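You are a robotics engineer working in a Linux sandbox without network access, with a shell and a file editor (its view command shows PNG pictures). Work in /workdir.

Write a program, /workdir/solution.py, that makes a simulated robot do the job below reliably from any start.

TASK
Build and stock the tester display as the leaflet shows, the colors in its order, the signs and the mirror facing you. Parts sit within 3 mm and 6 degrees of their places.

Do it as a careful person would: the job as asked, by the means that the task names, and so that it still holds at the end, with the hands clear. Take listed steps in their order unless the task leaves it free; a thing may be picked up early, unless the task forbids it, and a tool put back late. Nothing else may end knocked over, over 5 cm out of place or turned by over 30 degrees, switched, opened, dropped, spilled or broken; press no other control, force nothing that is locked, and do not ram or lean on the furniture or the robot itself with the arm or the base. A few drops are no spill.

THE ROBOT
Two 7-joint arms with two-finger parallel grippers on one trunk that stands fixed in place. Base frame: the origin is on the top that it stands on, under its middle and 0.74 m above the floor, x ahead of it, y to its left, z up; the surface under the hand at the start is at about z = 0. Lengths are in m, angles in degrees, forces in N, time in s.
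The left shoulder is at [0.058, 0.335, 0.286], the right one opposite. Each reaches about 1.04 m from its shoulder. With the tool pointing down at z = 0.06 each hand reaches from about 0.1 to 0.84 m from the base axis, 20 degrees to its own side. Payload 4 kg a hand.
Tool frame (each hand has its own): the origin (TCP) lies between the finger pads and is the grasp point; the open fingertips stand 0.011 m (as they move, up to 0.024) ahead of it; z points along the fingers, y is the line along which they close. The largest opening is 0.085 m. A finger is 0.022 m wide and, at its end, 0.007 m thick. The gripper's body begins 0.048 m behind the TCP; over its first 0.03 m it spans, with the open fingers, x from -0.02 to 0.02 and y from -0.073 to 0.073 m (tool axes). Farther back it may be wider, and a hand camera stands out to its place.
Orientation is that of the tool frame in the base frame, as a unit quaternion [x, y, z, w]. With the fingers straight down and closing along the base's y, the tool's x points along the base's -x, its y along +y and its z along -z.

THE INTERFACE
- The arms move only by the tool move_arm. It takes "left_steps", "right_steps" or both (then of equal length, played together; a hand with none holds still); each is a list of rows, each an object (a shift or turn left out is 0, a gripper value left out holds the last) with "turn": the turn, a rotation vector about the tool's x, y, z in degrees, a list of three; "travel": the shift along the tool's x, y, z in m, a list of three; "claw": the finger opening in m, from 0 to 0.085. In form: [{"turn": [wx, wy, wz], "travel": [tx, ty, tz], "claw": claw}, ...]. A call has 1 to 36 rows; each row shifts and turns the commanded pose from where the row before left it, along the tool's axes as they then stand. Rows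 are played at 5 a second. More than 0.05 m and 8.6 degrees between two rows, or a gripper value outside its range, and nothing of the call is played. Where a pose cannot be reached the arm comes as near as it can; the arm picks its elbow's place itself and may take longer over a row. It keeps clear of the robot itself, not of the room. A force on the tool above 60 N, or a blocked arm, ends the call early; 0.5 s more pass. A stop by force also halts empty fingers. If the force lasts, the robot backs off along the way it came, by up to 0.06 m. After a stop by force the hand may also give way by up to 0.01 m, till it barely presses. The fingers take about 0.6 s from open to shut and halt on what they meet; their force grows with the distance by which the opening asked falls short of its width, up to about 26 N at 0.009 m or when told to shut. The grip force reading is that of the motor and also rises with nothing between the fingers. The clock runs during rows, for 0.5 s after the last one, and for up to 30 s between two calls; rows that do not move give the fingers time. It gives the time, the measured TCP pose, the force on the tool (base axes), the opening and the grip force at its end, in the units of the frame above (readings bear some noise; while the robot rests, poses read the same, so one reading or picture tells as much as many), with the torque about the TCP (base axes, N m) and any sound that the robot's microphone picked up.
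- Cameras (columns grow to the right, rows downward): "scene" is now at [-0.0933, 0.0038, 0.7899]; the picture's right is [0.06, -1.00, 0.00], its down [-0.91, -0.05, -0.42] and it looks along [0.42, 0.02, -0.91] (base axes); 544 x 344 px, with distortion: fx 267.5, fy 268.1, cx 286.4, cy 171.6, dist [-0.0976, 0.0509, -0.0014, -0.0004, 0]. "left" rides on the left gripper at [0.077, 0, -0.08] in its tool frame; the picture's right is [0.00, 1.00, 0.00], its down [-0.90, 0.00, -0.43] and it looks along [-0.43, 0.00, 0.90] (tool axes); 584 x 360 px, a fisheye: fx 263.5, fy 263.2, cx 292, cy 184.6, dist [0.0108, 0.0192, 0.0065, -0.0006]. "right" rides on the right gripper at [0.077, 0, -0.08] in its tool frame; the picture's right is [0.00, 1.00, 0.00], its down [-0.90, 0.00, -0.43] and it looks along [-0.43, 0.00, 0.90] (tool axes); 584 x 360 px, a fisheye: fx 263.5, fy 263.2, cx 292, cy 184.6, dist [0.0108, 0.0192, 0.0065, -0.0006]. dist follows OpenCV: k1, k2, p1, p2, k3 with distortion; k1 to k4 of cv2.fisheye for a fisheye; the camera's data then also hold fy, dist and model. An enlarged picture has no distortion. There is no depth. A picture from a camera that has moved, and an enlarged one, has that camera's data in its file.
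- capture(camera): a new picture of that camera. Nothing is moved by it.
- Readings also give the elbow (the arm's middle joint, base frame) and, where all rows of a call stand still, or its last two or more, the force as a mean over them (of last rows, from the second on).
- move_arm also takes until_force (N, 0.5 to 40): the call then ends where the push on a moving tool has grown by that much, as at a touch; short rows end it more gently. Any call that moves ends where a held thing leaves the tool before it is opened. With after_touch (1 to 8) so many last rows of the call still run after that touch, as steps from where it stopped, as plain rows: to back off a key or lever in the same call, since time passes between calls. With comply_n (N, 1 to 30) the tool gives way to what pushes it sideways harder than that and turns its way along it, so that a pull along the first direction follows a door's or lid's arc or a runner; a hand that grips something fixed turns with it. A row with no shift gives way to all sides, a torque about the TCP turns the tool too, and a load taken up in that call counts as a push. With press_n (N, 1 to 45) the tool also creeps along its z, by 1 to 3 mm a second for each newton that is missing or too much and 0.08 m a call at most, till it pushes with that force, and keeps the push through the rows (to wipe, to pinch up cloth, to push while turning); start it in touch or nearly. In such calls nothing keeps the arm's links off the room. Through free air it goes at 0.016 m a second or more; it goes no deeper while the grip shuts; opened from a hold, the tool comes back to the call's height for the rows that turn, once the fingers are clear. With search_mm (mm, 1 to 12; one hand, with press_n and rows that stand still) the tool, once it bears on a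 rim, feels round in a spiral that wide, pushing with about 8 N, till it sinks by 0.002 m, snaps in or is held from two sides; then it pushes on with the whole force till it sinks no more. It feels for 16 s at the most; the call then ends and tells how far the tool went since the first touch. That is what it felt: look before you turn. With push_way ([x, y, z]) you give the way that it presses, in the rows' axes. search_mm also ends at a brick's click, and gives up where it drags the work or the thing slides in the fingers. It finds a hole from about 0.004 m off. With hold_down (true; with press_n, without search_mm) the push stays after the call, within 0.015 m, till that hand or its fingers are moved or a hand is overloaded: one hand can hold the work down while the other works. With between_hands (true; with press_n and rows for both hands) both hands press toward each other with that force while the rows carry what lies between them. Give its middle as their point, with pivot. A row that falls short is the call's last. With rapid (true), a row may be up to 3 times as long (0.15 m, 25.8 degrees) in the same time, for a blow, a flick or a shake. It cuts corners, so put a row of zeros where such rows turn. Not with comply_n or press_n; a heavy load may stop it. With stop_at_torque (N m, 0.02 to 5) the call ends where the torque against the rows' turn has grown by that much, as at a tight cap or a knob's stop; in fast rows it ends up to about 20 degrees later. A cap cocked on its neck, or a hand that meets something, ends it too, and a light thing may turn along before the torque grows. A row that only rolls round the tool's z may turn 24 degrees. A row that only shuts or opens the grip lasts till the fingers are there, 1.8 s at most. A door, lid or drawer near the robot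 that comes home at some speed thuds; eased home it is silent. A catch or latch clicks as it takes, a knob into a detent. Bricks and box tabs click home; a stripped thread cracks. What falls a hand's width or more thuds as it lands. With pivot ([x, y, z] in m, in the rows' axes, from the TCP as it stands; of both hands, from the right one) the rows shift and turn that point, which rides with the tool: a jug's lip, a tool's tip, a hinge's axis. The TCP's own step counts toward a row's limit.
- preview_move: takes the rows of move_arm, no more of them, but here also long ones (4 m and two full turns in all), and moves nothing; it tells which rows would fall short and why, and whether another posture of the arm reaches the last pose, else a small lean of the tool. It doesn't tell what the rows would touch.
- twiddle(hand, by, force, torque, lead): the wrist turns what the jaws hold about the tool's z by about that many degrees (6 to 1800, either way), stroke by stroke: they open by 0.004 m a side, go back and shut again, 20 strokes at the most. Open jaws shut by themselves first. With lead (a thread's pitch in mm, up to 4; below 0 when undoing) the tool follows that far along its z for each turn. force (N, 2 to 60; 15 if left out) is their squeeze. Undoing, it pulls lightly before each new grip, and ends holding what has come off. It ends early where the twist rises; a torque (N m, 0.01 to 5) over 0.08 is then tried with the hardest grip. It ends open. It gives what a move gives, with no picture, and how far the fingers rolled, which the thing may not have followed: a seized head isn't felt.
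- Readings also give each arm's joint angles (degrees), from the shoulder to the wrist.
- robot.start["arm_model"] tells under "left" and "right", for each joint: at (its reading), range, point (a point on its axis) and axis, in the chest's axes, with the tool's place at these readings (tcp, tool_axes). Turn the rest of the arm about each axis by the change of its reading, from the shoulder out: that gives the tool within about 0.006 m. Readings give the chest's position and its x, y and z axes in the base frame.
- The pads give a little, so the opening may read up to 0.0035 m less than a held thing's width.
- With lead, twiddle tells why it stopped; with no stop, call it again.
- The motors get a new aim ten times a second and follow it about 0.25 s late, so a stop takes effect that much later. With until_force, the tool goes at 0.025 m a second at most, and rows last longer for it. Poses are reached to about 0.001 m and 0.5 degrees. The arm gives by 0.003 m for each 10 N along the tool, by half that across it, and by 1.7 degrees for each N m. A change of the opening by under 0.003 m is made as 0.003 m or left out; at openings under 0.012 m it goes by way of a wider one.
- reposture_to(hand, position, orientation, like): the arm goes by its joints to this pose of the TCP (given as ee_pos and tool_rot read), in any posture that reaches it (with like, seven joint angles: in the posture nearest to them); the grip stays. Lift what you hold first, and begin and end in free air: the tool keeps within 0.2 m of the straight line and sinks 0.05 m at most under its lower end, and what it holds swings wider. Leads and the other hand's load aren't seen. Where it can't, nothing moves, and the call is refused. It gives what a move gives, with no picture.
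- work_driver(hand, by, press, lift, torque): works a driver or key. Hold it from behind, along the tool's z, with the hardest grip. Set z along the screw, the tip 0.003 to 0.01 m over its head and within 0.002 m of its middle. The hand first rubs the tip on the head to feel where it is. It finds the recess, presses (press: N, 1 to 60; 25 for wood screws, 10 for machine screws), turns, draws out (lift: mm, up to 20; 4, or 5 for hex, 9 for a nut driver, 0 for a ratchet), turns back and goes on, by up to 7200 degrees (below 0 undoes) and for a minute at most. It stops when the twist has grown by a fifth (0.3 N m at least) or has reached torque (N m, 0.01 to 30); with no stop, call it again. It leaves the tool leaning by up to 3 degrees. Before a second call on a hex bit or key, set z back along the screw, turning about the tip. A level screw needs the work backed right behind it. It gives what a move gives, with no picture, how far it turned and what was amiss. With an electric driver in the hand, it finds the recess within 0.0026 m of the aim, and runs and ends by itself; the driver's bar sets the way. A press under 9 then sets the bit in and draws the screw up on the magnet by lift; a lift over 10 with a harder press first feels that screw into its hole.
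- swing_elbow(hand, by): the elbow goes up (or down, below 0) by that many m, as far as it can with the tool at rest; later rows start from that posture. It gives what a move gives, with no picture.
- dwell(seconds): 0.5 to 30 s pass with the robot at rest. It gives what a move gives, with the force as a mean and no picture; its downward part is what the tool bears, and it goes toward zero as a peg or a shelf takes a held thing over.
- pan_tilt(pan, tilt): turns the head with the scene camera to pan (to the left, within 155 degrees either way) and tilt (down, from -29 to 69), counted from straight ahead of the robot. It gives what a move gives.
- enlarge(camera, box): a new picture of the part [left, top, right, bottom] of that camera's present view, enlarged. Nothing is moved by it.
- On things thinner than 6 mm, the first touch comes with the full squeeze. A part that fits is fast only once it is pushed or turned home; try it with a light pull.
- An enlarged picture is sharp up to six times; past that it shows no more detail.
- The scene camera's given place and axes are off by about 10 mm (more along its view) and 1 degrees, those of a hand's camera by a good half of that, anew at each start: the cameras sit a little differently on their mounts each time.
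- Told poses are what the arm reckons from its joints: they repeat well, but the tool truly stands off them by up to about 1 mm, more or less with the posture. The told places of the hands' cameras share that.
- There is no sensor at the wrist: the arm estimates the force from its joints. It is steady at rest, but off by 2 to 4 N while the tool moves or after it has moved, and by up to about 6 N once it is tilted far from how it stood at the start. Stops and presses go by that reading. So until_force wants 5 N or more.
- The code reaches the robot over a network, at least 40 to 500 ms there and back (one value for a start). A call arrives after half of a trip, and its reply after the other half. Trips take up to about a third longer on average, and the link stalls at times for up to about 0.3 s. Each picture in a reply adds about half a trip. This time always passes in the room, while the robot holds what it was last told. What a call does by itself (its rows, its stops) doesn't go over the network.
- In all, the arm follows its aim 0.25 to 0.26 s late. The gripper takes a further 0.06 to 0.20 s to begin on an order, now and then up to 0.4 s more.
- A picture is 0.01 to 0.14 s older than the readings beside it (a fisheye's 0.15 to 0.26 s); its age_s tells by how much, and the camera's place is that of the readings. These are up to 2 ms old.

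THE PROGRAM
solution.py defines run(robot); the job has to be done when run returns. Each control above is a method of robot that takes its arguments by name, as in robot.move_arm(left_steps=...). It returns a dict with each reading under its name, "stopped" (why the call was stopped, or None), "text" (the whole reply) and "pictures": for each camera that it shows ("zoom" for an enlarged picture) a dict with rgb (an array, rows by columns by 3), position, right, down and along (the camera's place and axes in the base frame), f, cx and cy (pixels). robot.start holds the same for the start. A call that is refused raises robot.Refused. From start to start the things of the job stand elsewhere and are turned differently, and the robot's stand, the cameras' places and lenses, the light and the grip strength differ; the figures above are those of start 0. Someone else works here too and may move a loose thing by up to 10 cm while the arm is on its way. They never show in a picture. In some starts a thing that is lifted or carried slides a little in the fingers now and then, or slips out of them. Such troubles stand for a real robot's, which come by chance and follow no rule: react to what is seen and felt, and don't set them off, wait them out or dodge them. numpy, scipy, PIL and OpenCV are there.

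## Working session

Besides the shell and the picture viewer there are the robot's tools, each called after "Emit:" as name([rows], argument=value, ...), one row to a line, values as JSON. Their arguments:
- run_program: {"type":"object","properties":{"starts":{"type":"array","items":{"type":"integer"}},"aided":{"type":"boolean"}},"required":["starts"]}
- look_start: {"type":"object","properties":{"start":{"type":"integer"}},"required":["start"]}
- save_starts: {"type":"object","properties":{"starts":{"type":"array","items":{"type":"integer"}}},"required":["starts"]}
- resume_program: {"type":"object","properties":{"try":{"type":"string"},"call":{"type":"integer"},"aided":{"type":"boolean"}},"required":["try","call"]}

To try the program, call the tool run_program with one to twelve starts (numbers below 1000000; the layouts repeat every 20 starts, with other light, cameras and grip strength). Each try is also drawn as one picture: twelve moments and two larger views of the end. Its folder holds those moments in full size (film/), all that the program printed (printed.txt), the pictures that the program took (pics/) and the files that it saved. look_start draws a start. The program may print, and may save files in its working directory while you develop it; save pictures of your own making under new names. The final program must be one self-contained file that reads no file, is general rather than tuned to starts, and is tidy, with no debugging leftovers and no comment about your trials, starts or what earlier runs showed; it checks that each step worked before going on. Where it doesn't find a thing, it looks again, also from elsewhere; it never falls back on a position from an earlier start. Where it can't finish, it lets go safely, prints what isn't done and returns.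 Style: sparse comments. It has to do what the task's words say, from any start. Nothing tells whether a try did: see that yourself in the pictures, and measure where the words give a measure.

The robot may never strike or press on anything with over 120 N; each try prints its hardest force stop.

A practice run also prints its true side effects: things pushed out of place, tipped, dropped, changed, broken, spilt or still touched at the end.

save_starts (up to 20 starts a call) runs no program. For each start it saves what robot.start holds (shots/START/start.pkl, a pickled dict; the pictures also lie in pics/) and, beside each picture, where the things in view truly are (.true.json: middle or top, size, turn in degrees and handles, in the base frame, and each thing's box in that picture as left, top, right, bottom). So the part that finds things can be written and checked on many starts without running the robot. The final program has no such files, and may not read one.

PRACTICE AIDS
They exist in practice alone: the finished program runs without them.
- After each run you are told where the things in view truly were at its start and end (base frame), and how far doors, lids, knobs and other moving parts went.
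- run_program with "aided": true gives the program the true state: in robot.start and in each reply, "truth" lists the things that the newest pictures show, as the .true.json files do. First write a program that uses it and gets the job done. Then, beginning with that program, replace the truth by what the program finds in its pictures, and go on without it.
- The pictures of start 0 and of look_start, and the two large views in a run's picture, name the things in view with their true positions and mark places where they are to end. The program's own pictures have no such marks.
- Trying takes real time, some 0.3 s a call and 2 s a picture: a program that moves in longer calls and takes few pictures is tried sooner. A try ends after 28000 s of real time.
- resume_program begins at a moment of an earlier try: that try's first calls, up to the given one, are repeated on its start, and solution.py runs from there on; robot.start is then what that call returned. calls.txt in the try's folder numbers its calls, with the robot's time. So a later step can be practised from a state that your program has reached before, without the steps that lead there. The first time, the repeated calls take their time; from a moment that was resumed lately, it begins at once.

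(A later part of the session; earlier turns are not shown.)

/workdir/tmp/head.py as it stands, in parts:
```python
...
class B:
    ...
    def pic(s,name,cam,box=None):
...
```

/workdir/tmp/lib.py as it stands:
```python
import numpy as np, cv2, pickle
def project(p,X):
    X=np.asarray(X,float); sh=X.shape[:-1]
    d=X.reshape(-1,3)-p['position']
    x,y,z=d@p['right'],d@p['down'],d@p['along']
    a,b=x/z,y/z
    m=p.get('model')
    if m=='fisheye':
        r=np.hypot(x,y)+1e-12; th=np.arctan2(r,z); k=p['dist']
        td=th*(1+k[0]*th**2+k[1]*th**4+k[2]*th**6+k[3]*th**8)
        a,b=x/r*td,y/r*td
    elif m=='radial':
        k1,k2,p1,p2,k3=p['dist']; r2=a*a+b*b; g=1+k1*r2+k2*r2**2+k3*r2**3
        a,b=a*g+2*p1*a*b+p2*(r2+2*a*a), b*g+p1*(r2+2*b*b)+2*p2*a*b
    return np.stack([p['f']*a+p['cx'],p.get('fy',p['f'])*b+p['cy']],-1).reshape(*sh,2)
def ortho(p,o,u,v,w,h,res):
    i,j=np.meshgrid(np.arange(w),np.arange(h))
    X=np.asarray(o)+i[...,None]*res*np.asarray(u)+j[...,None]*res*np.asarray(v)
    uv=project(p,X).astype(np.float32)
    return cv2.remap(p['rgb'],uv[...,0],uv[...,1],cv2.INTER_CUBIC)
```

```bash
cd /workdir; grep -E '^(left|right)' runs/005_start0/printed.txt | cut -c1-190; cat >> tmp/lib.py <<'E'
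def sheet(ims,cols,path,size=400,labels=None):
    out=[]
    for k,im in enumerate(ims):
        s=size/max(im.shape[:2]); im=cv2.resize(np.ascontiguousarray(im),None,fx=s,fy=s,interpolation=cv2.INTER_AREA)
        c=np.zeros((size,size,3),np.uint8); c[:min(size,im.shape[0]),:min(size,im.shape[1])]=im[:size,:size]
        if labels: cv2.putText(c,str(labels[k]),(4,16),0,.55,(255,255,0),2)
        out.append(c)
    while len(out)%cols: out.append(np.zeros_like(out[0]))
    cv2.imwrite(path,np.vstack([np.hstack(out[i:i+cols]) for i in range(0,len(out),cols)])[:,:,::-1])
E
python - <<'E'
import sys; sys.path.insert(0,'tmp')
from lib import *
L=pickle.load(open('runs/005_start0/log.pkl','rb'))
ks='p0_0 p0_1 p1_0 p1_4 p3_3 s0_0 s1_0 t0_0 t0_1 t0_3 t1_4 s2_0 r0_0 r1_1 r1_2 r2_2 r1_3 f0 f0.04 f0.0'.split()
sheet([L[k]['rgb'] for k in ks],5,'tmp/a.png',380,ks)
E
```

```text
right [0.35, -0.35, 0.35] None [0.3494, -0.3505, 0.3497] [0.0, 1.0, 0.001, 0.001] [-94.6, 10.8, -100.9, 99.9, 10.5, 82.2, 172.0] 4.1
left [0.3804 0.11   0.2072] None [0.3802, 0.11, 0.2062] [0.002, 0.996, 0.004, -0.087] [-8.9, 39.2, -65.5, 96.3, 28.5, 74.6, 117.4] 5.9
left [0.3402 0.1062 0.2311] None [0.3409, 0.1064, 0.2307] [0.499, 0.866, 0.0, 0.0] [-15.3, 39.1, -86.7, 106.5, 40.6, 75.2, 157.1] 11.5
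left [0.27   0.11   0.2199] None [0.2698, 0.1102, 0.2203] [-0.001, 0.984, -0.001, 0.176] [-11.1, 5.1, -78.2, 127.5, 32.5, 47.8, 91.8] 17.3
left [0.3388 0.1144 0.2311] None [0.3383, 0.1149, 0.2303] [-0.645, 0.764, 0.002, 0.0] [-4.0, 18.3, -52.9, 107.9, 16.5, 62.0, 44.3] 23.7
left [0.294  0.2649 0.1735] None [0.2945, 0.2652, 0.1743] [-0.682, 0.684, 0.184, 0.182] [11.5, 22.6, -40.3, 122.9, 34.3, 69.9, 16.8] 28.8
left [0.2855 0.3025 0.209 ] None [0.2851, 0.3024, 0.2088] [-0.381, 0.92, 0.032, 0.082] [-17.1, -7.8, -31.1, 133.6, 6.1, 47.8, 117.1] 33.7
left [0.3964 0.43   0.2072] None [0.3965, 0.4312, 0.2068] [0.0, 0.996, -0.001, -0.088] [-45.7, 25.5, -43.3, 102.5, 18.9, 69.9, 175.4] 38.5
left [0.3498 0.4538 0.2104] None [0.3617, 0.4466, 0.2099] [0.484, 0.874, -0.042, 0.027] [-62.8, 82.8, -130.4, 113.5, 61.1, 117.4, 175.4] 45.1
left [0.294  0.3919 0.2094] None [0.3585, 0.4435, 0.2095] [0.49, 0.87, -0.045, 0.032] [-63.1, 83.1, -131.0, 114.3, 60.6, 117.0, 175.7] 49.9
left [0.35, 0.45, 0.3] None [0.3505, 0.4509, 0.3008] [-0.002, 1.0, 0.0, -0.002] [-76.1, 53.6, -116.9, 104.2, 47.0, 102.1, 138.0] 54.4
right [0.3352 0.11   0.2602] None [0.3347, 0.1108, 0.2592] [0.0, 1.0, -0.002, -0.001] [30.4, 41.3, -55.3, 72.2, 33.1, 82.9, 97.5] 57.7
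right [0.3354 0.1172 0.2796] None [0.3359, 0.1178, 0.2792] [0.574, 0.819, -0.001, -0.002] [37.9, 36.4, -39.3, 68.4, 22.1, 82.6, 35.6] 62.1
right [0.3354 0.1028 0.2796] None [0.3359, 0.1027, 0.2792] [-0.574, 0.819, -0.001, 0.002] [25.1, 46.2, -71.9, 71.2, 43.5, 90.6, 160.8] 68.2
right [ 0.3431 -0.18    0.3187] None [0.3433, -0.1804, 0.3195] [-0.001, 1.0, 0.0, -0.003] [-39.7, 16.3, -83.5, 100.4, 16.3, 78.4, 133.2] 72.5
right [ 0.3134 -0.2572  0.305 ] None [0.3139, -0.2574, 0.3045] [-0.496, 0.858, 0.064, 0.116] [-61.5, 52.5, -131.2, 118.4, 41.8, 85.3, 164.0] 78.8
right [ 0.3134 -0.1028  0.305 ] None [0.3138, -0.1024, 0.3059] [0.495, 0.858, -0.065, 0.115] [-75.6, -20.2, -108.4, 97.4, -4.1, 76.9, 87.3] 86.6
```

View /workdir/tmp/a.png

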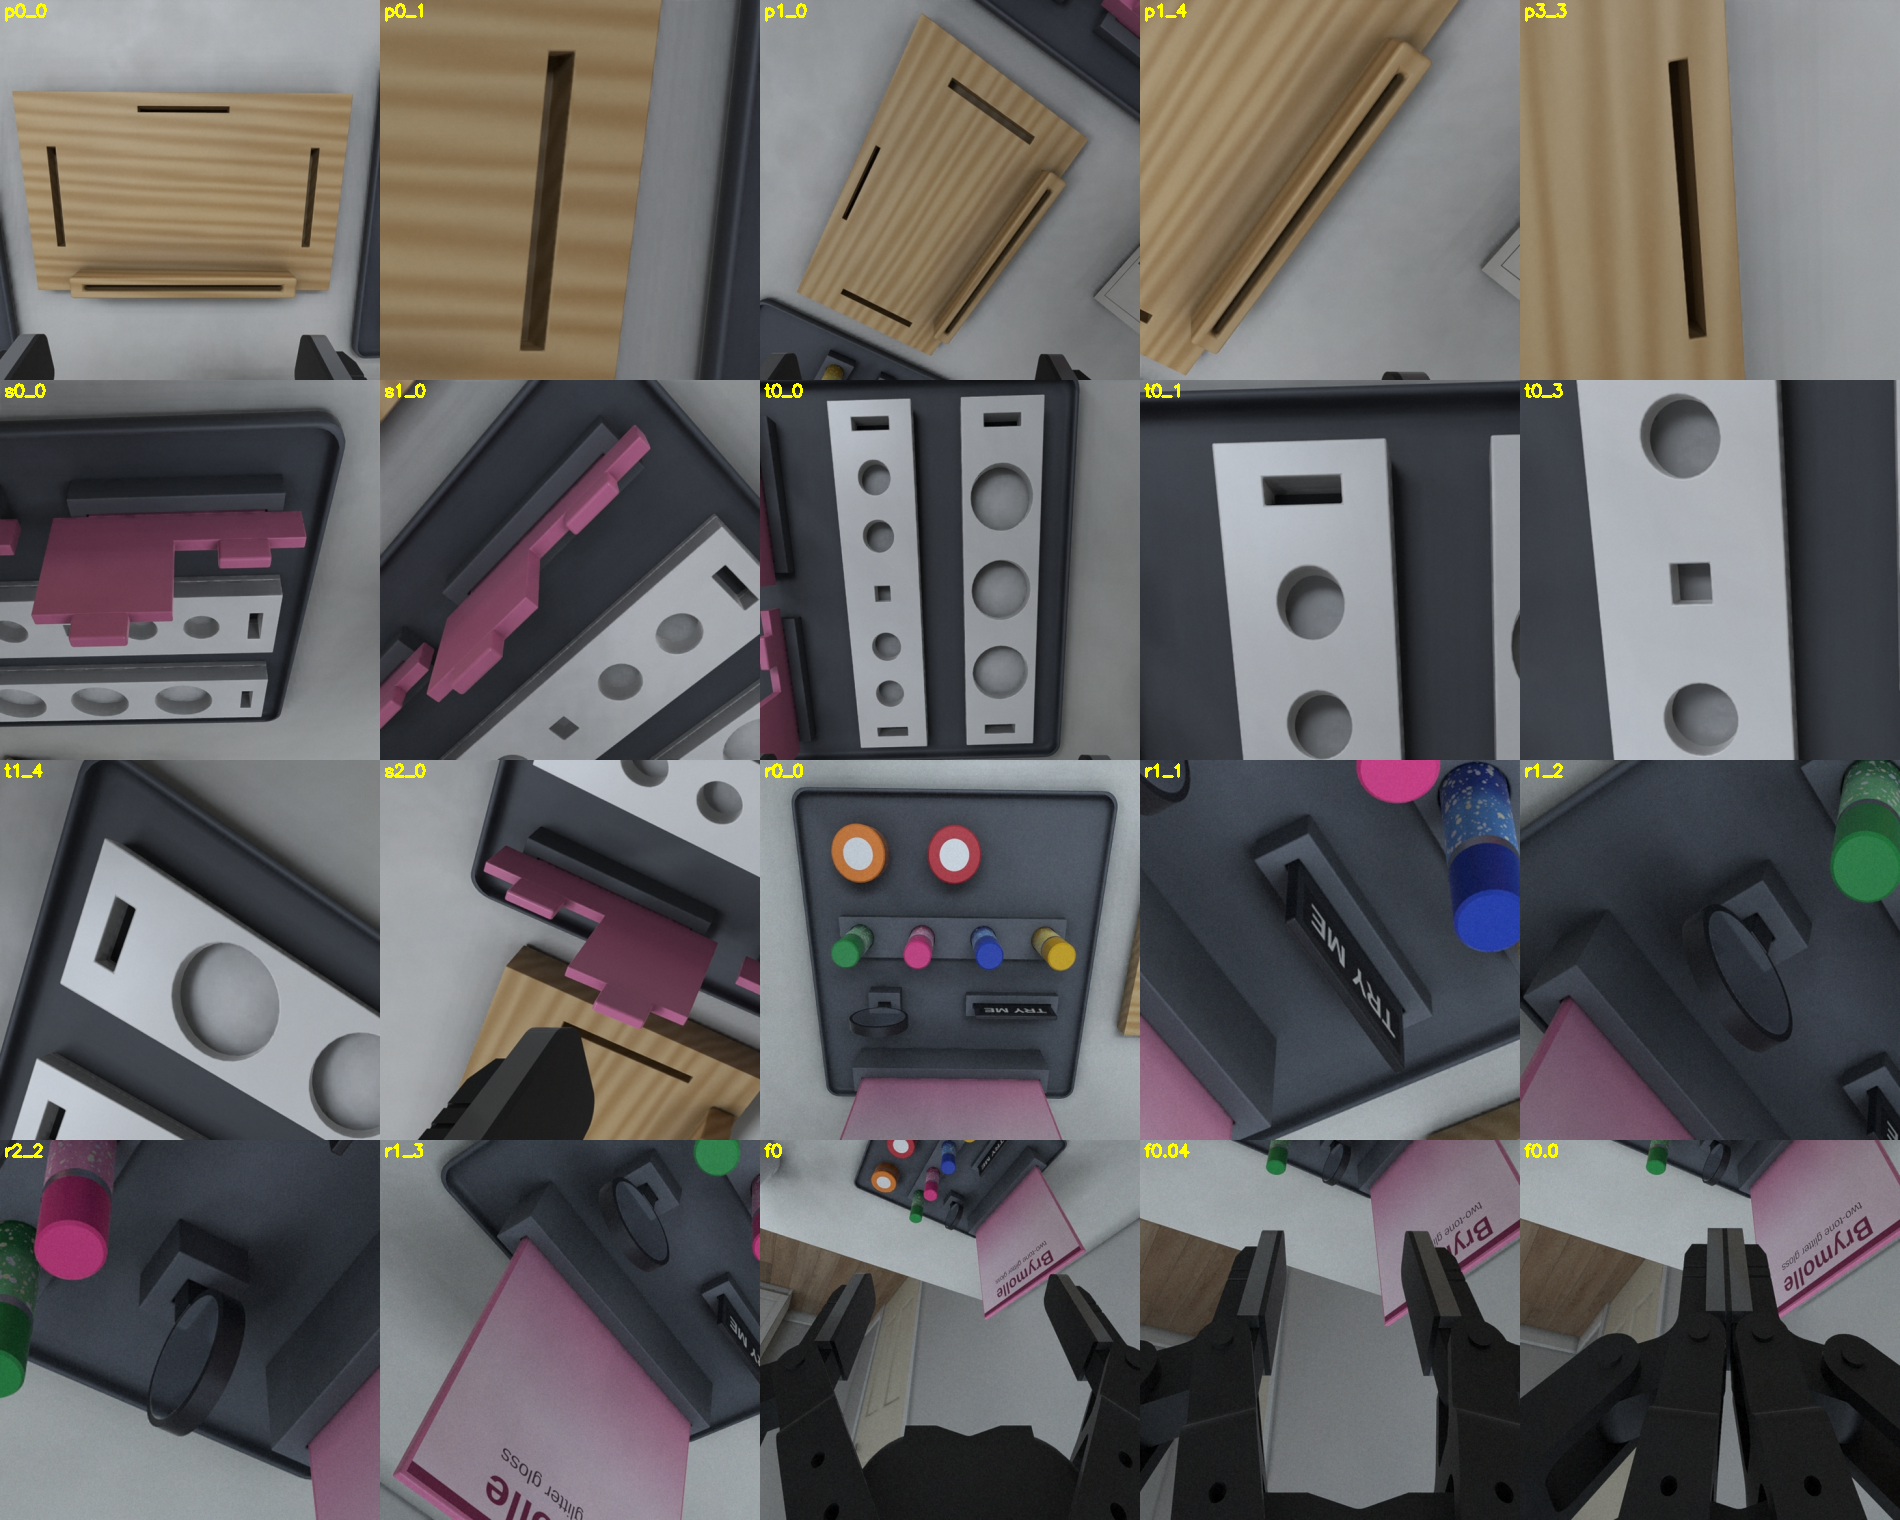

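```bash
cd /workdir; python - <<'E'
import sys; sys.path.insert(0,'tmp')
from lib import *
L=pickle.load(open('runs/005_start0/log.pkl','rb'))
def grid(im,res,step=.01):
    im=im.copy(); n=step/res
    for k in range(int(im.shape[1]/n)+1): cv2.line(im,(int(k*n),0),(int(k*n),8 if k%5 else 20),(255,255,0),1)
    for k in range(int(im.shape[0]/n)+1): cv2.line(im,(0,int(k*n)),(8 if k%5 else 20,int(k*n)),(255,255,0),1)
    return im
a=ortho(L['p0_0'],[0.338+.1,0.11+.15,0.02],[0,-1,0],[-1,0,0],750,500,.0004)
b=ortho(L['t0_0'],[0.355-.15,0.39+.14,0.02],[.9994,.0349,0],[.0349,-.9994,0],750,500,.0004)
c=ortho(L['s0_0'],[0.294-.075,0.311-.003-.0026,0.1],[.9994,.0349,0],[0,0,-1],750,500,.0002)
d=ortho(L['r0_1'],[0.391,-.125+.075,0.1],[0,-1,0],[0,0,-1],750,500,.0002)
cv2.imwrite('tmp/a.png',np.vstack([np.hstack([grid(a,.0004),grid(b,.0004)]),np.hstack([grid(c,.0002),grid(d,.0002)])])[:,:,::-1])
E
```

```text
(no output)
```

View /workdir/tmp/a.png

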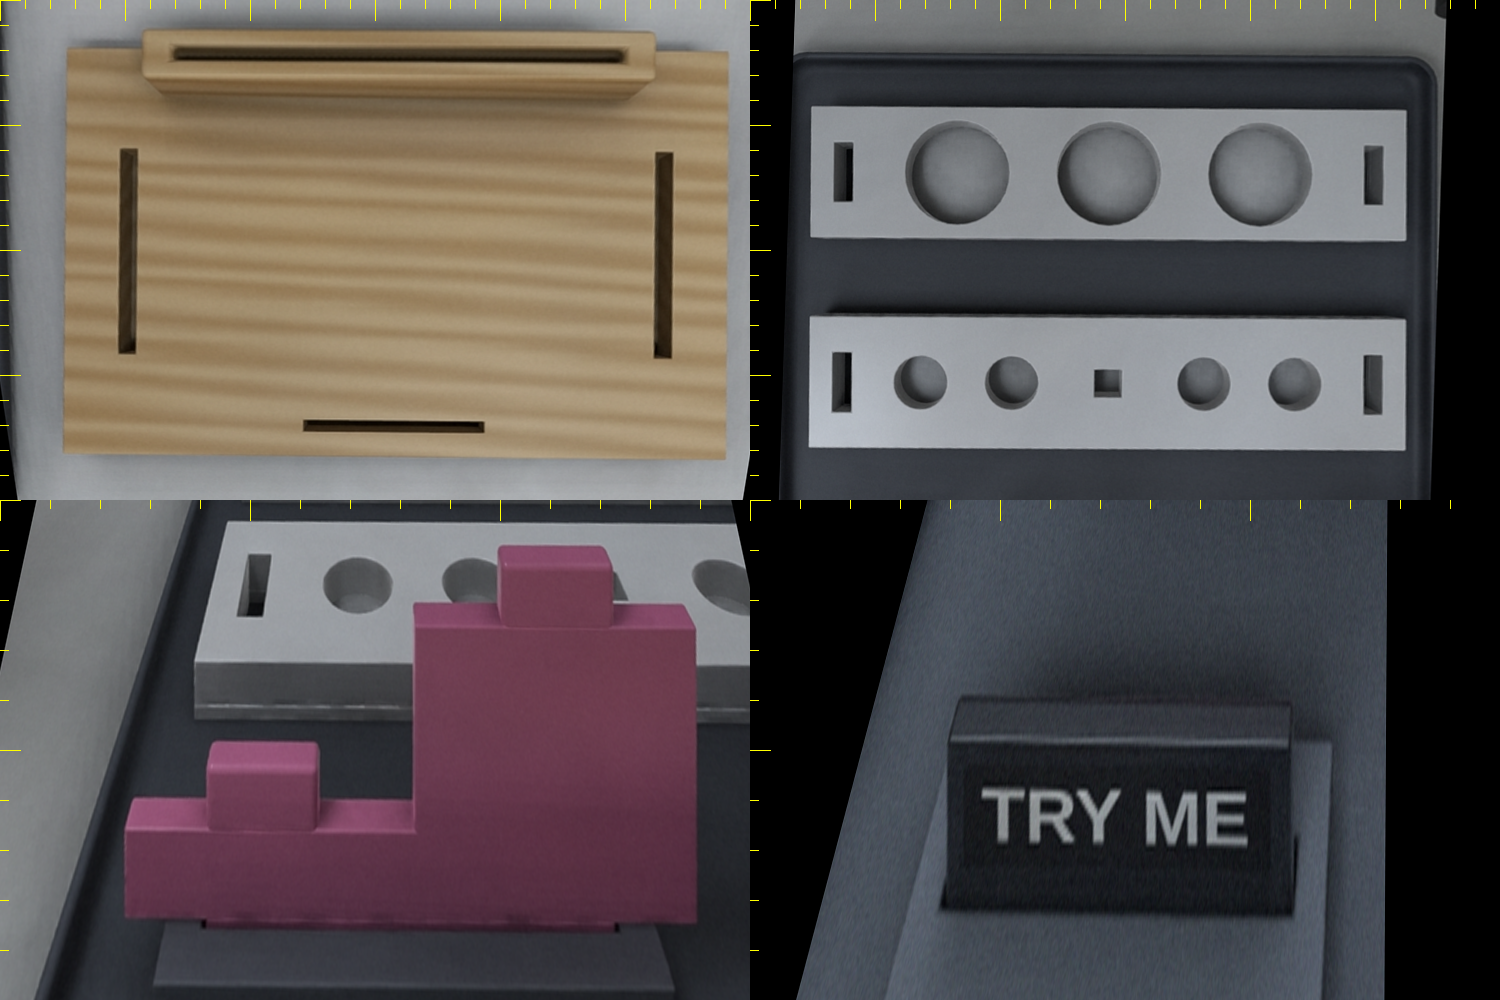

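```bash
mkdir -p /workdir/src; cd /workdir; cat > src/a_geom.py <<'E'
"""Builds and stocks the tester display.

Parts are found by fitting their outlines to enlarged pictures. Each one is measured again
in the hand, set over its place, eased in under a force limit, and checked afterwards.
"""
import itertools

import cv2
import numpy as np
from scipy.ndimage import gaussian_filter1d, map_coordinates
from scipy.spatial.transform import Rotation

MM = 0.001
DEG = np.pi / 180
X, Y, Z = np.eye(3)


# ---------------------------------------------------------------- poses (4 x 4)

def frame(position=(0, 0, 0), rotation=None):
    pose = np.eye(4)
    pose[:3, 3] = position
    if rotation is not None:
        pose[:3, :3] = rotation
    return pose


def shift(x=0.0, y=0.0, z=0.0):
    return frame((x, y, z))


def turn(axis, degrees):
    return frame(rotation=Rotation.from_rotvec(np.multiply(axis, degrees * DEG)).as_matrix())


def nudge(six):
    return frame(six[:3], Rotation.from_rotvec(six[3:6]).as_matrix())


def offset_of(pose):
    return np.r_[pose[:3, 3], Rotation.from_matrix(pose[:3, :3]).as_rotvec()]


def inv(pose):
    return frame(-pose[:3, :3].T @ pose[:3, 3], pose[:3, :3].T)


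def carry(pose, points):
    return np.asarray(points) @ pose[:3, :3].T + pose[:3, 3]


def unit(v):
    return v / (np.linalg.norm(v, axis=-1, keepdims=True) + 1e-12)


def heading(pose):
    return np.arctan2(pose[1, 0], pose[0, 0]) / DEG


def lean(pose):
    return np.arccos(np.clip(pose[2, 2], -1, 1)) / DEG


def level(pose):
    return frame(pose[:3, 3]) @ turn(Z, heading(pose))


def corners(low, high):
    return np.array(list(itertools.product(*zip(low, high))), float)


# ---------------------------------------------------------------- shapes

def rectangle(x0, x1, y0, y1):
    return np.array([[x0, y0], [x1, y0], [x1, y1], [x0, y1]], float)


def circle(radius, x=0.0, y=0.0, sides=48):
    a = np.arange(sides) * 2 * np.pi / sides
    return np.c_[x + radius * np.cos(a), y + radius * np.sin(a)]


class Shape:
    """Convex solids, seen by their outline, and rims, seen as the border of a bright face."""

    def __init__(self, cue=None, spacing=2 * MM):
        self.cue, self.spacing = cue, spacing
        self.solids = []
        self.hull = np.zeros((0, 3))
        self.edges = np.zeros((0, 14))   # point, tangent, two face normals, rounding, is a rim

    def _edge(self, a, b, first, second, rounding, rim):
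        count = max(1, int(np.linalg.norm(b - a) / self.spacing))
        points = a + np.outer((np.arange(count) + 0.5) / count, b - a)
        rest = np.tile(np.r_[unit(b - a), first, second, rounding, rim], (count, 1))
        self.edges = np.vstack([self.edges, np.c_[points, rest]])

    def prism(self, outline, low, high, pose=np.eye(4), rounding=0.0, drawn=True):
        axis = pose[:3, 2]
        under, over = (carry(pose, np.c_[outline, np.full(len(outline), z)]) for z in (low, high))
        walls = unit(np.cross(np.roll(under, -1, 0) - under, axis))
        normals = np.vstack([walls, -axis, axis])
        anchors = np.vstack([under, under[0], over[0]])
        self.solids.append(np.c_[normals, (normals * anchors).sum(1)])
        self.hull = np.vstack([self.hull, under, over])
        if drawn:
            before = np.roll(walls, 1, 0)
            inset = rounding * (walls + before) / (1 + (walls * before).sum(1, keepdims=True))
            under, over = under - inset + rounding * axis, over - inset - rounding * axis
            for i in range(len(outline)):
                j = (i + 1) % len(outline)
                self._edge(under[i], under[j], walls[i], -axis, rounding, 0)
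                self._edge(over[i], over[j], walls[i], axis, rounding, 0)
                self._edge(under[i], over[i], walls[i], before[i], rounding, 0)
        return self

    def box(self, x0, x1, y0, y1, z0, z1, **more):
        return self.prism(rectangle(x0, x1, y0, y1), z0, z1, **more)

    def rim(self, outline, z, hole=True, pose=np.eye(4)):
        points = carry(pose, np.c_[outline, np.full(len(outline), z)])
        axis = pose[:3, 2]
        for a, b in zip(points, np.roll(points, -1, 0)):
            outward = unit(np.cross(b - a, axis))
            self._edge(a, b, axis, -outward if hole else outward, 0, 1)
        return self

    def crossed(self, eye, points, reach):
        """Which rays from eye through points meet a solid before reach times their length."""
        rays = points - eye
        hit = np.zeros(len(points), bool)
        for planes in self.solids:
            slope = rays @ planes[:, :3].T
            slope[np.abs(slope) < 1e-12] = 1e-12
            t = (planes[:, 3] - planes[:, :3] @ eye) / slope
            enter = np.where(slope < 0, t, 0).max(1)
            leave = np.where(slope > 0, t, np.inf).min(1)
            hit |= (enter < leave) & (enter < reach)
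        return hit

    def seen_from(self, eye):
        """Visible edge points with their tangents and the way out of the part."""
        e = self.edges
        rim = e[:, 13] > 0
        sight = unit(eye - e[:, :3])
        first, second = (e[:, 6:9] * sight).sum(1), (e[:, 9:12] * sight).sum(1)
        keep = np.where(rim, first > 0.15, first * second < 0)
        e, rim, sight = e[keep], rim[keep], sight[keep]
        out = unit(np.cross(e[:, 3:6], sight))
        away = np.where(rim[:, None], e[:, 9:12], e[:, 6:9] + e[:, 9:12])
        out *= np.sign((out * away).sum(1))[:, None]
        points = e[:, :3] + out * e[:, 12:13]
        hidden = np.where(rim, self.crossed(eye, points, 0.995),
                          self.crossed(eye, points + out * 0.6 * MM, np.inf))
        return points[~hidden], e[~hidden, 3:6], out[~hidden]


# ---------------------------------------------------------------- pictures

class Picture:
    """One picture; told is the camera's pose as given, pose the corrected one."""

    def __init__(self, data, correction=np.eye(4), blockers=()):
        self.data, self.rgb = data, data.get('rgb')
        axes = np.c_[data['right'], data['down'], data['along']]
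        self.told = frame(data['position'], Rotation.from_matrix(axes).as_matrix())
        self.pose = self.told @ correction
        self.blockers = list(blockers)
        self._cues = {}

    def cue(self, rule):
        if rule not in self._cues:
            self._cues[rule] = rule(self.rgb.astype(np.float32))
        return self._cues[rule]

    def image_of(self, points):
        """Pixels of points given in the camera's frame."""
        d = self.data
        x, y, z = np.moveaxis(points, -1, 0)
        if d.get('model') == 'fisheye':
            r = np.hypot(x, y) + 1e-12
            angle = np.arctan2(r, z)
            scale = angle * np.polyval([*d['dist'][::-1], 1], np.minimum(angle, 1.6) ** 2) / r
            a, b = x * scale, y * scale
        else:
            z = np.maximum(z, 1e-4)
            a, b = x / z, y / z
            if d.get('model') == 'radial':
                k1, k2, p1, p2, k3 = d['dist']
                r2 = a * a + b * b
                scale = np.polyval([k3, k2, k1, 1], r2)
                a, b = (a * scale + 2 * p1 * a * b + p2 * (r2 + 2 * a * a),
                        b * scale + 2 * p2 * a * b + p1 * (r2 + 2 * b * b))
        return np.stack([d['f'] * a + d['cx'], d.get('fy', d['f']) * b + d['cy']], -1)

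    def pixels(self, points):
        return self.image_of(carry(inv(self.pose), points))

    def inside(self, pixels, margin=0):
        height, width = self.rgb.shape[:2]
        return ((pixels >= margin) & (pixels <= (width - 1 - margin, height - 1 - margin))).all(-1)

    def sample(self, image, pixels):
        return map_coordinates(image, [pixels[..., 1], pixels[..., 0]], order=1, mode='nearest')

    def outline(self, shape, seen_as, blockers=()):
        """Edge points of a shape posed as seen_as in the camera, their pixels and normals."""
        eye = inv(seen_as)[:3, 3]
        points, tangents, out = shape.seen_from(eye)
        in_camera = carry(seen_as, points)
        keep = in_camera[:, 2] > 0.01
        for other, pose in [*self.blockers, *blockers]:
            to_other = inv(pose) @ self.pose
            keep &= ~other.crossed(to_other[:3, 3], carry(to_other, in_camera), 0.995)
        points, tangents, out = points[keep], tangents[keep], out[keep]
        at, ahead, beside = (self.image_of(carry(seen_as, points + d * 1e-4))
                             for d in (0, tangents, out))
        along = unit(ahead - at)
        normals = np.c_[-along[:, 1], along[:, 0]]
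        normals *= np.sign((normals * (beside - at)).sum(1))[:, None]
        clear = np.linalg.norm(ahead - at, axis=1) > 0.2 * np.linalg.norm(beside - at, axis=1)
        return points[clear], at[clear], normals[clear]

    def find_edges(self, shape, seen_as, reach, blockers=()):
        """For each edge point, the clearest fall of the shape's cue within reach pixels."""
        points, at, normals = self.outline(shape, seen_as, blockers)
        keep = self.inside(at, 5)
        points, at, normals = points[keep], at[keep], normals[keep]
        if not len(points):
            return points, at, normals, np.zeros(0)
        steps = np.arange(-reach - 3, reach + 3.01, 0.5)
        line = at[:, None] + steps[None, :, None] * normals[:, None]
        along = np.c_[-normals[:, 1], normals[:, 0]][:, None]
        cue = self.cue(shape.cue)
        profile = np.mean([self.sample(cue, line + k * along) for k in (-2, -1, 0, 1, 2)], 0)
        fall = -2 * gaussian_filter1d(profile, 1.8, axis=1, order=1, mode='nearest')
        middle = fall[:, 1:-1]
        peak = (middle >= fall[:, :-2]) & (middle > fall[:, 2:]) & (np.abs(steps[1:-1]) <= reach)
        merit = np.where(peak, middle * np.exp(-0.5 * (steps[1:-1] / reach) ** 2), 0)
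        best = merit.argmax(1) + 1
        rows = np.arange(len(points))
        left, top, right = (fall[rows, best + k] for k in (-1, 0, 1))
        fine = np.clip((left - right) / np.minimum(left - 2 * top + right, -1e-9) / 2, -0.5, 0.5)
        found = at + (steps[best] + 0.5 * fine)[:, None] * normals
        return points, found, normals, np.where(merit.max(1) > 0, top, 0)


# ---------------------------------------------------------------- fitting

EDGE_FLOOR = 1.5


def fit(terms, spread, reaches=(12, 6, 3, 2), blockers=()):
    """Finds the parameters that lay shapes on their edges in the pictures.

    A term is (picture, shape, parameters -> the shape's pose in that camera); spread is how far
    each parameter is expected to lie from zero. Gives them and each term's share of edges met.
    """
    spread = np.asarray(spread, float)
    x = np.zeros(len(spread))
    shares = [0.0] * len(terms)
    for reach in reaches:
        matches = [picture.find_edges(shape, posed(x), reach, blockers) for picture, shape, posed in terms]

        def misses(values):
            return [((picture.image_of(carry(posed(values), points)) - found) * normals).sum(1)
                    for (picture, _, posed), (points, found, normals, _) in zip(terms, matches)]

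        strength = np.concatenate([m[3] for m in matches])
        trust = np.clip(strength / EDGE_FLOOR - 0.7, 0, 1)
        miss = np.concatenate(misses(x))
        slopes = np.stack([(np.concatenate(misses(x + step)) - miss) / 1e-3
                           for step in np.diag(spread * 1e-3)], 1)
        step = np.zeros(len(x))
        for width in np.geomspace(reach, max(reach / 6, 0.5), 6):
            weight = 0.5 * trust / (1 + ((miss + slopes @ step) / width) ** 2) ** 2
            normal = slopes.T @ (slopes * weight[:, None]) + np.eye(len(x))
            step = -np.linalg.solve(normal, slopes.T @ (weight * miss) + x / spread)
        x = x + step * spread
        shares = [float(np.mean((np.abs(r) < 1.2) & (m[3] > EDGE_FLOOR))) if len(r) > 8 else 0.0
                  for r, m in zip(misses(x), matches)]
    return x, shares


def sweep(picture, shape, pose, span, step, turns=(0,), blockers=()):
    """The level shift and turn of pose that best suits the picture, and a score from 0 to 1."""
    to_camera = inv(picture.pose)
    scale = picture.data['f'] / np.linalg.norm(pose[:3, 3] - picture.pose[:3, 3])
    blur = max(1.0, 0.6 * step * scale)
    cue = cv2.GaussianBlur(picture.cue(shape.cue), (0, 0), blur)
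    rise_y, rise_x = np.gradient(cue * blur)
    span = np.broadcast_to(span, 2)
    grid = np.array([(dx, dy, 0) for dx in np.arange(-span[0], span[0] + step / 2, step)
                     for dy in np.arange(-span[1], span[1] + step / 2, step)])
    best = (-1.0, pose)
    for angle in turns:
        turned = frame(pose[:3, 3]) @ turn(Z, angle) @ frame(rotation=pose[:3, :3])
        points, _, normals = picture.outline(shape, to_camera @ turned, blockers)
        if len(points) < 8:
            continue
        some = np.linspace(0, len(points) - 1, min(len(points), 140)).astype(int)
        at = picture.pixels(carry(turned, points[some]) + grid[:, None])
        inside = picture.inside(at)
        col, row = np.moveaxis(np.rint(at * inside[..., None]).astype(int), -1, 0)
        gx, gy = rise_x[row, col], rise_y[row, col]
        fall = -(gx * normals[some, 0] + gy * normals[some, 1])
        size = np.hypot(gx, gy) + 1e-6
        score = (inside * np.maximum(fall / size, 0) ** 4 * size / (size + 2 * EDGE_FLOOR)).mean(1)
        if score.max() > best[0]:
            best = (float(score.max()), frame(grid[score.argmax()]) @ turned)
    return best[1], best[0]


E
cat > tmp/dims.py <<'E'
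import sys,pickle; sys.path[:0]=['tmp','src']
from a_geom import *
from lib import sheet
from scipy.optimize import least_squares
L=pickle.load(open('runs/005_start0/log.pkl','rb'))
bright=lambda c:c.mean(2)
pink=lambda c:c[...,0]-c[...,1]
wood=lambda c:c[...,0]-c[...,2]
def overlay(pic,shape,seen):
    im=cv2.resize(pic.rgb,None,fx=2,fy=2)
    _,at,_=pic.outline(shape,seen)
    for p in at:
        if abs(p).max()<2000: cv2.circle(im,tuple(np.rint(2*p+.5).astype(int)),2,(0,255,0),-1)
    return im
def plinth(d):
    h,sy,sl,sw,sx,fx,fl,fw,rx,rl,rw,rh=np.array(d)*MM
    s=Shape(bright,spacing=2.03*MM)
    for k in(-1,1): s.rim(rectangle(sx-sl/2,sx+sl/2,k*sy-sw/2,k*sy+sw/2),h)
    s.rim(rectangle(fx-fw/2,fx+fw/2,-fl/2,fl/2),h)
    s.rim(rectangle(rx-rw/2,rx+rw/2,-rl/2,rl/2),rh)
    return s
def plinth_out(d):
    return Shape(wood,spacing=4.07*MM).box(-.08,.08,-.13,.13,0,d[0]*MM).box(.059,.077,-.09,.09,0.01,.048,drawn=False)
def gen_fit(pics,make,d0,dsig,T0,cam0,camsig,tsig,viewsig=(3e-4,5e-4),reaches=(10,6,3,3,2,2),quiet=False):
    # pics: dict name->Picture, grouped by the part before '_'
    groups=sorted({k.split('_')[0] for k in pics}); nd=len(d0)
    sig=np.r_[dsig,camsig,tsig,np.tile([viewsig[0]]*3+[viewsig[1]]*3,len(groups))]
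    x=np.zeros(len(sig))
    def seen(x,k):
        g=groups.index(k.split('_')[0])
        return inv(pics[k].told@cam0@nudge(x[nd:nd+6])@nudge(x[nd+12+6*g:nd+18+6*g]))@T0@nudge(x[nd+6:nd+12])
    for reach in reaches:
        shapes=make(d0+x[:nd]); M={}
        var=[make(d0+x[:nd]+1e-4*np.eye(nd)[i]) for i in range(nd)]
        rows=[];res=[];wt=[];names=[]
        for k,p in pics.items():
          for si,s in enumerate(shapes):
            S=seen(x,k); pts,found,n,st=p.find_edges(s,S,reach)
            if not len(pts): continue
            f=lambda S,pts:((p.image_of(carry(S,pts))-found)*n).sum(1)
            r=f(S,pts); J=np.zeros((len(r),len(x)))
            from scipy.spatial import cKDTree
            for i in range(nd):
                q=var[i][si].seen_from(inv(S)[:3,3])[0]; dd,j=cKDTree(q).query(pts)
                J[:,i]=np.where(dd<1e-6,(f(S,q[j])-r)/1e-4*sig[i],0)
            for i in range(nd,len(x)):
                e=np.zeros(len(x)); e[i]=sig[i]*1e-3
                J[:,i]=(f(seen(x+e,k),pts)-r)/1e-3
            rows.append(J);res.append(r);wt.append(np.clip(st/1.5-.7,0,1));names.append((k,si))
        J=np.vstack(rows);r=np.concatenate(res);w0=np.concatenate(wt);step=np.zeros(len(x))
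        for width in np.geomspace(reach,max(reach/6,.5),6):
            w=w0/(1+((r+J@step)/width)**2)**2
            N=J.T@(J*w[:,None])+np.eye(len(x)); step=-np.linalg.solve(N,J.T@(w*r)+x/sig)
        x=x+step*sig
    np.set_printoptions(precision=2,suppress=True,linewidth=170)
    print('dims',d0+x[:nd]); sc=np.array([1e3]*3+[1/DEG]*3)
    print('cam',offset_of(cam0@nudge(x[nd:nd+6]))*sc,'pose',offset_of(T0@nudge(x[nd+6:nd+12]))*sc)
    if not quiet:
      for g,n in enumerate(groups): print(n,x[nd+12+6*g:nd+18+6*g]*sc)
      print([(n[0],round(float(np.median(abs(r))),2)) for n,r in zip(names,res)])
    return d0+x[:nd],cam0@nudge(x[nd:nd+6]),T0@nudge(x[nd+6:nd+12]),lambda k:seen(x,k)
if __name__=='__main__':
    d0=np.array([20,105,81,7,0,-68,71,4.8,68,161,4.8,48.])
    T=shift(.338,.11,0)
    out={}
    for hand,keys in (('left',['p0_0','p1_0','p2_0','p3_0']),('right',['q0_0','q1_0','q2_0'])):
        pics={k:Picture(L[k]) for k in keys}; S=plinth(d0)
        # per view pose, then common camera
        loc={}
        for k,p in pics.items():
            P,sc=sweep(p,S,T,.014,.001,(-1,0,1))
            x,sh=fit([(p,S,lambda x:inv(p.pose)@P@nudge(x))],[.01]*3+[.03]*3,(12,8,6,3,2))
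            loc[k]=inv(p.pose)@P@nudge(x); print(k,sc,sh)
        def f(x): return np.concatenate([(carry(inv(pics[k].told@nudge(x[:6]))@T@nudge(x[6:]),S.edges[::20,:3])-carry(loc[k],S.edges[::20,:3])).ravel() for k in keys]+[x[8:11]*30])
        x=least_squares(f,np.zeros(12)).x; print(x*1e3, np.std(f(x))*1e3)
        pics={k:Picture(v) for k,v in L.items() if k[0]==keys[0][0]}
        d,cam,P,seen=gen_fit(pics,lambda d:[plinth(d)],d0,[3,1e-3,2,1,1e-3,2,2,1,2,2,1,1e-3],T@nudge(x[6:]),nudge(x[:6]),[.005]*3+[.02]*3,[.005]*2+[.002]+[1e-3,1e-3,.02])
        out[hand]=cam
        if hand=='left': sheet([overlay(pics[k],plinth(d),seen(k)) for k in ('p0_0','p1_4','p3_3','p2_1')],4,'tmp/a.png',480)
    pickle.dump(out,open('tmp/cams0.pkl','wb'))
E
time python tmp/dims.py
```

```text
p0_0 0.5910650019812694 [0.9925373134328358]
p1_0 0.5868165670805343 [1.0]
p2_0 0.6999809443855443 [0.9900497512437811]
p3_0 0.5879449792025296 [0.9900497512437811]
[ 5.87751776e+00 -2.38416951e+00  4.72138318e+00 -7.59274020e+00
  6.11486096e+00 -1.72785458e+00 -9.45744049e-02 -2.42972169e-01
  4.53977870e-03 -3.24310297e-04  1.10448348e-04 -5.41945760e+00] 0.43381548500154904
dims [ 22.48 105.    80.97   7.07  -0.   -67.88  70.94   4.69  68.92 160.1    5.16  48.  ]
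cam [ 5.3  -0.81  3.24 -0.24  0.53 -0.5 ] pose [337.9  109.74  -0.57  -0.07  -0.02   0.15]
p0 [ 0.07 -0.11  0.2   0.    0.    0.01]
p1 [-0.    0.02  0.03  0.01 -0.    0.  ]
p2 [-0.02  0.01 -0.01  0.   -0.   -0.  ]
p3 [-0.05  0.09 -0.23 -0.01 -0.   -0.01]
[('p0_0', 0.17), ('p0_1', 0.17), ('p0_2', 0.11), ('p0_3', 0.09), ('p0_4', 0.15), ('p1_0', 0.18), ('p1_1', 0.15), ('p1_2', 0.08), ('p1_3', 0.09), ('p1_4', 0.2), ('p2_0', 0.2), ('p2_1', 0.12), ('p2_2', 0.14), ('p2_3', 0.09), ('p2_4', 0.08), ('p3_0', 0.1), ('p3_1', 0.15), ('p3_2', 0.08), ('p3_3', 0.11), ('p3_4', 0.17)]
q0_0 0.7126734078938614 [0.9975124378109452]
q1_0 0.784287991331249 [1.0]
q2_0 0.7995850374448021 [0.9875621890547264]
[-10.55  -5.47   2.35 -12.19  35.69 -65.52   0.03  -0.36  -0.    -0.    -0.    67.55] 0.1962702968098185
dims [ 22.75 105.    80.79   6.94  -0.   -67.95  70.88   4.45  69.01 160.82   5.26  48.  ]
cam [-10.43  -4.49   0.22  -0.7    2.01  -3.7 ] pose [338.06 109.61  -0.4   -0.01  -0.01   3.81]
q0 [ 0.13  0.05  0.07 -0.    0.01 -0.  ]
q1 [-0.09 -0.02  0.04  0.   -0.01 -0.  ]
q2 [-0.04 -0.03 -0.12  0.   -0.    0.  ]
[('q0_0', 0.09), ('q1_0', 0.07), ('q2_0', 0.07)]
real	0m4.261s
user	0m4.496s
sys	0m0.422s
```

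```bash
cd /workdir; cat > tmp/dims2.py <<'E'
from dims import *
cams=pickle.load(open('tmp/cams0.pkl','rb'))
tiny=[1e-5]*6
def side(d):
    l,t,sh,lo,hi,tx,tw,lt,ht,mx,r=np.array(d)*MM
    s=Shape(pink,spacing=1.53*MM)
    s.box(-l/2,mx+.003,-t/2,t/2,sh,lo,rounding=r).box(mx,l/2,-t/2,t/2,sh,hi,rounding=r)
    s.box(-tx-tw/2,-tx+tw/2,-t/2,t/2,lo-.005,lt,rounding=r).box(tx-tw/2,tx+tw/2,-t/2,t/2,hi-.005,ht,rounding=r)
    s.box(-.04,.04,-t/2,t/2,0,sh+.002,drawn=False)
    return s
def tier(d,kind):
    l,w,h,sy,sl,sw,a,b,r,q=np.array(d)*MM
    s=Shape(bright,spacing=1.03*MM)
    s.rim(rectangle(-w/2,w/2,-l/2,l/2),h,hole=False)
    for k in(-1,1): s.rim(rectangle(-sl/2,sl/2,k*sy-sw/2,k*sy+sw/2),h)
    if kind=='t':
        for y in(-b,-a,a,b): s.rim(circle(r/2,0,y),h)
        s.rim(rectangle(-q/2,q/2,-q/2,q/2),h)
    else:
        for y in(-a,0,a): s.rim(circle(r/2,0,y),h)
    return s
ims=[]
pics={k:Picture(L[k],cams['left']) for k in ('s0_0','s1_0','s2_0','t0_0','t1_0')}
d0=np.array([112,6,12,30,70,29,22,44,84,0,.4])
T,sc=sweep(pics['s0_0'],side(d0),shift(.294,.311,.004)@turn(Z,2),.002,.0005,(-1,0,1));print(sc)
d,_,P,seen=gen_fit(pics,lambda d:[side(d)],d0,[1,.5,2,2,2,2,2,2,2,2,.5],T,cams['left'],tiny,[.002,.002,1e-4,.01,.001,.02])
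ims+=[overlay(pics[k],side(d),seen(k)) for k in ('s0_0','s2_0')]
pics={k:Picture(v,cams['left']) for k,v in L.items() if k[0]=='t'}
for kind,d0,T in (('t',[236,52,16,105,23,7,38,74,21,11],shift(.355,.39,.004)),('p',[236,52,16,105,23,7,60,74,41,11],shift(.352,.473,.004))):
    d0=np.array(d0,float)
    T,sc=sweep(pics['t0_0'],tier(d0,kind),T@turn(Z,92),.003,.0005,(-1,0,1));print(sc)
    d,_,P,seen=gen_fit(pics,lambda d:[tier(d,kind)],d0,[1e-3,1,1e-3,1,1,1,1,1,1,1],T,cams['left'],tiny,[.002,.002,.002,.001,.001,.02],quiet=True)
    ims+=[overlay(pics['t0_0'],tier(d,kind),seen('t0_0'))]
# right camera with plinth held at the left's estimate
pics={k:Picture(v) for k,v in L.items() if k[0]=='q'}
d0=np.array([22,105,81,7,0,-68,71,5,69,161,5,48.])
c0=inv(pics['q0_0'].told)@shift(.338,.11,0)@turn(Z,0.1)@inv(shift(.33806,.10961,-.0004)@turn(Z,3.81))@pics['q0_0'].told@cams['right']
d,cam,P,seen=gen_fit(pics,lambda d:[plinth(d)],d0,[1e-3]*12,shift(.338,.11,0),c0,[.005]*3+[.02]*3,[.001]*2+[1e-4]+[1e-4,1e-4,1e-4])
cams['right']=cam
pics={k:Picture(v,cam) for k,v in L.items() if k[0]=='r'}
dark=lambda c:-c.mean(2)*2
UP=turn(Y,90)
def mirror(d):
    r,t,z,s,rr=np.array(d)*MM
    return Shape(dark,spacing=1.03*MM).prism(circle(r/2),-t/2,t/2,shift(z=z)@UP,rounding=rr).box(-s/2,s/2,-s/2,s/2,0.02,z-r/2+.002).box(-.015,.015,-.015,.015,0,.018,drawn=False)
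def sign(d):
    w,t,h,rr=np.array(d)*MM
    return Shape(dark,spacing=1.03*MM).box(-t/2,t/2,-w/2,w/2,0.008,h,rounding=rr).box(-.01,.01,-.04,.04,0,.012,drawn=False)
def tester(d):
    r,h,rr=np.array(d)*MM
    return Shape(lambda c:c[...,0]/2+c[...,1]/2-c[...,2],spacing=1.03*MM).prism(circle(r/2),0.01,h,rounding=rr).box(-.015,.015,-.015,.015,0,.014,drawn=False)
def pot(d):
    r,h,rr,w=np.array(d)*MM
    return [Shape(pink,spacing=1.03*MM).prism(circle(r/2),0,h,rounding=rr),Shape(lambda c:c[...,2],spacing=1.03*MM).rim(circle(w/2),h,hole=False)]
for name,mk,d0,ds,T,key in (('mirror',lambda d:[mirror(d)],[48,6,54,10,.3],[1,2,2,1,.5],shift(.393,-.24,.004),'r2_2'),('sign',lambda d:[sign(d)],[70,4,42,.3],[1,1,1,.5],shift(.393,-.125,.004),'r1_1'),
     ('tester',lambda d:[tester(d)],[20,78,.5],[1,1,1],shift(.333,-.102,.004),'r1_4'),('pot',pot,[40,32,.5,22],[1,1,1,2],shift(.268,-.18,.004),'r1_5')):
    print(name)
    d,_,P,seen=gen_fit(pics,mk,np.array(d0,float),ds,T,cam,tiny,[.002,.002,1e-4,.001,.001,.002],quiet=True)
    ims+=[overlay(pics[key],mk(d)[0],seen(key))]
sheet(ims,4,'tmp/a.png',450)
pickle.dump(cams,open('tmp/cams0b.pkl','wb'))
E
PYTHONPATH=tmp python tmp/dims2.py
```

```text
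Traceback (most recent call last):
  File "/workdir/tmp/dims2.py", line 1, in <module>
    from dims import *
  File "/workdir/tmp/dims.py", line 2, in <module>
    from a_geom import *
  File "/workdir/src/a_geom.py", line 8, in <module>
    import cv2
ModuleNotFoundError: No module named 'cv2'
```

View /workdir/tmp/a.png

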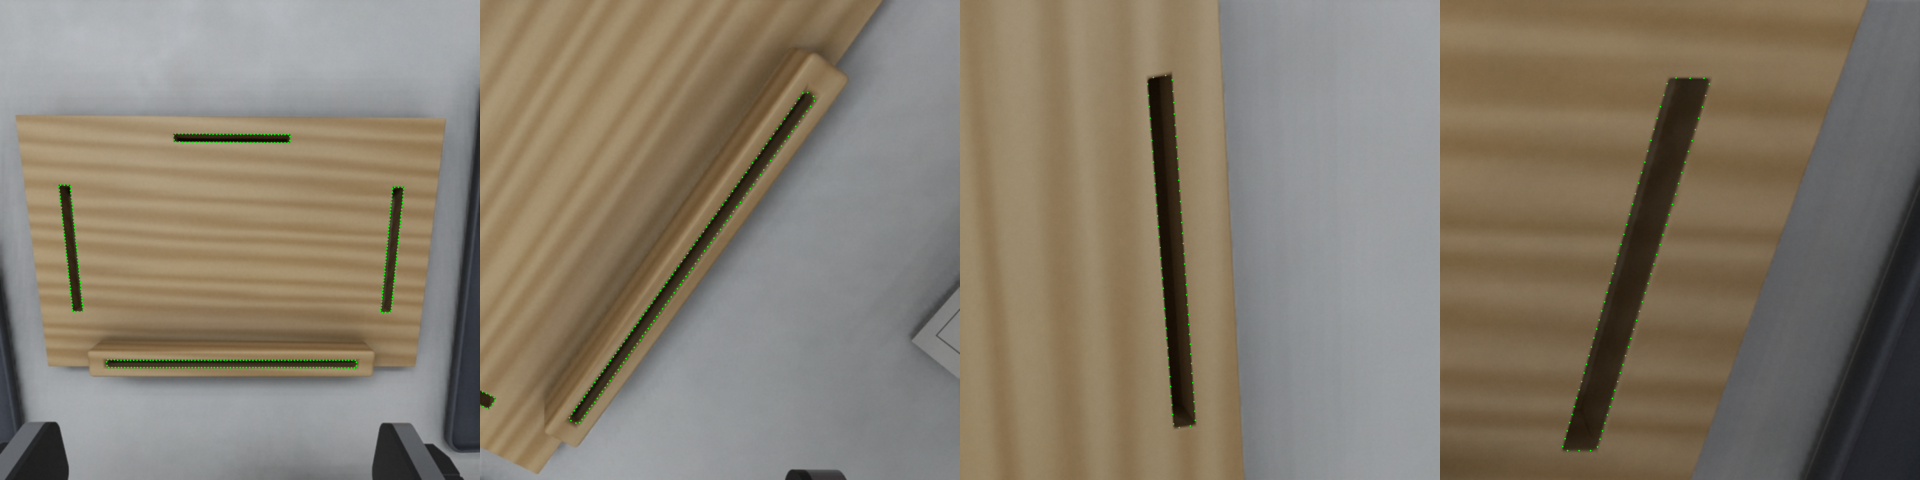

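```bash
cd /workdir; python tmp/dims2.py
```

```text
0.5593614157432366
dims [111.97   6.    14.37  31.98  71.99  28.99  21.74  43.6   83.56   0.97   0.52]
cam [ 5.3  -0.81  3.24 -0.24  0.53 -0.5 ] pose [293.88 310.55   4.01   0.01  -0.04   2.31]
s0 [-0.12 -0.05 -0.13  0.   -0.    0.01]
s1 [-0.18  0.18 -0.05 -0.01 -0.01 -0.01]
s2 [-0.19 -0.16  0.09  0.01 -0.01  0.  ]
t0 [ 0.1  -0.03  0.04  0.    0.01  0.  ]
t1 [ 0.01 -0.2   0.01  0.01  0.    0.01]
[('s0_0', 0.13), ('s1_0', 0.09), ('s2_0', 0.09), ('t0_0', 0.05), ('t1_0', 0.13)]
0.8769312415823939
dims [236.    51.8   16.   105.15  23.6    7.69  38.04  74.08  21.08  10.98]
cam [ 5.3  -0.81  3.24 -0.24  0.53 -0.5 ] pose [354.91 389.78   3.53  -0.03  -0.02  92.3 ]
0.8728736430405122
dims [236.    51.86  16.   105.11  23.53   7.64  60.1   74.    41.26  11.  ]
cam [ 5.3  -0.81  3.24 -0.24  0.53 -0.5 ] pose [351.58 472.76   3.6    0.02  -0.05  92.29]
dims [ 22. 105.  81.   7.   0. -68.  71.   5.  69. 161.   5.  48.]
cam [-4.91 -4.57  0.29 -0.62  0.41 -0.24] pose [337.82 109.73   0.    -0.    -0.     0.  ]
q0 [ 0.01  0.09  0.12 -0.01  0.    0.  ]
q1 [-0.04 -0.08 -0.01  0.01 -0.   -0.  ]
q2 [ 0.03 -0.01 -0.11  0.    0.    0.  ]
[('q0_0', 0.14), ('q1_0', 0.17), ('q2_0', 0.12)]
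mirror
dims [47.67  7.94 54.1  10.   -0.3 ]
cam [-4.91 -4.57  0.29 -0.62  0.41 -0.24] pose [ 393.37 -240.41    4.     -0.      0.     -0.01]
sign
dims [69.28  3.74 41.84  0.53]
cam [-4.91 -4.56  0.29 -0.62  0.41 -0.24] pose [ 392.32 -126.13    4.      0.      0.      0.02]
tester
dims [19.94 77.54  0.71]
cam [-4.91 -4.57  0.29 -0.62  0.41 -0.24] pose [ 333.36 -102.31    4.      0.     -0.01    0.  ]
pot
dims [40.12 31.93  1.66 22.13]
cam [-4.91 -4.57  0.29 -0.62  0.41 -0.24] pose [ 268.35 -180.28    4.01    0.     -0.02    0.  ]
```

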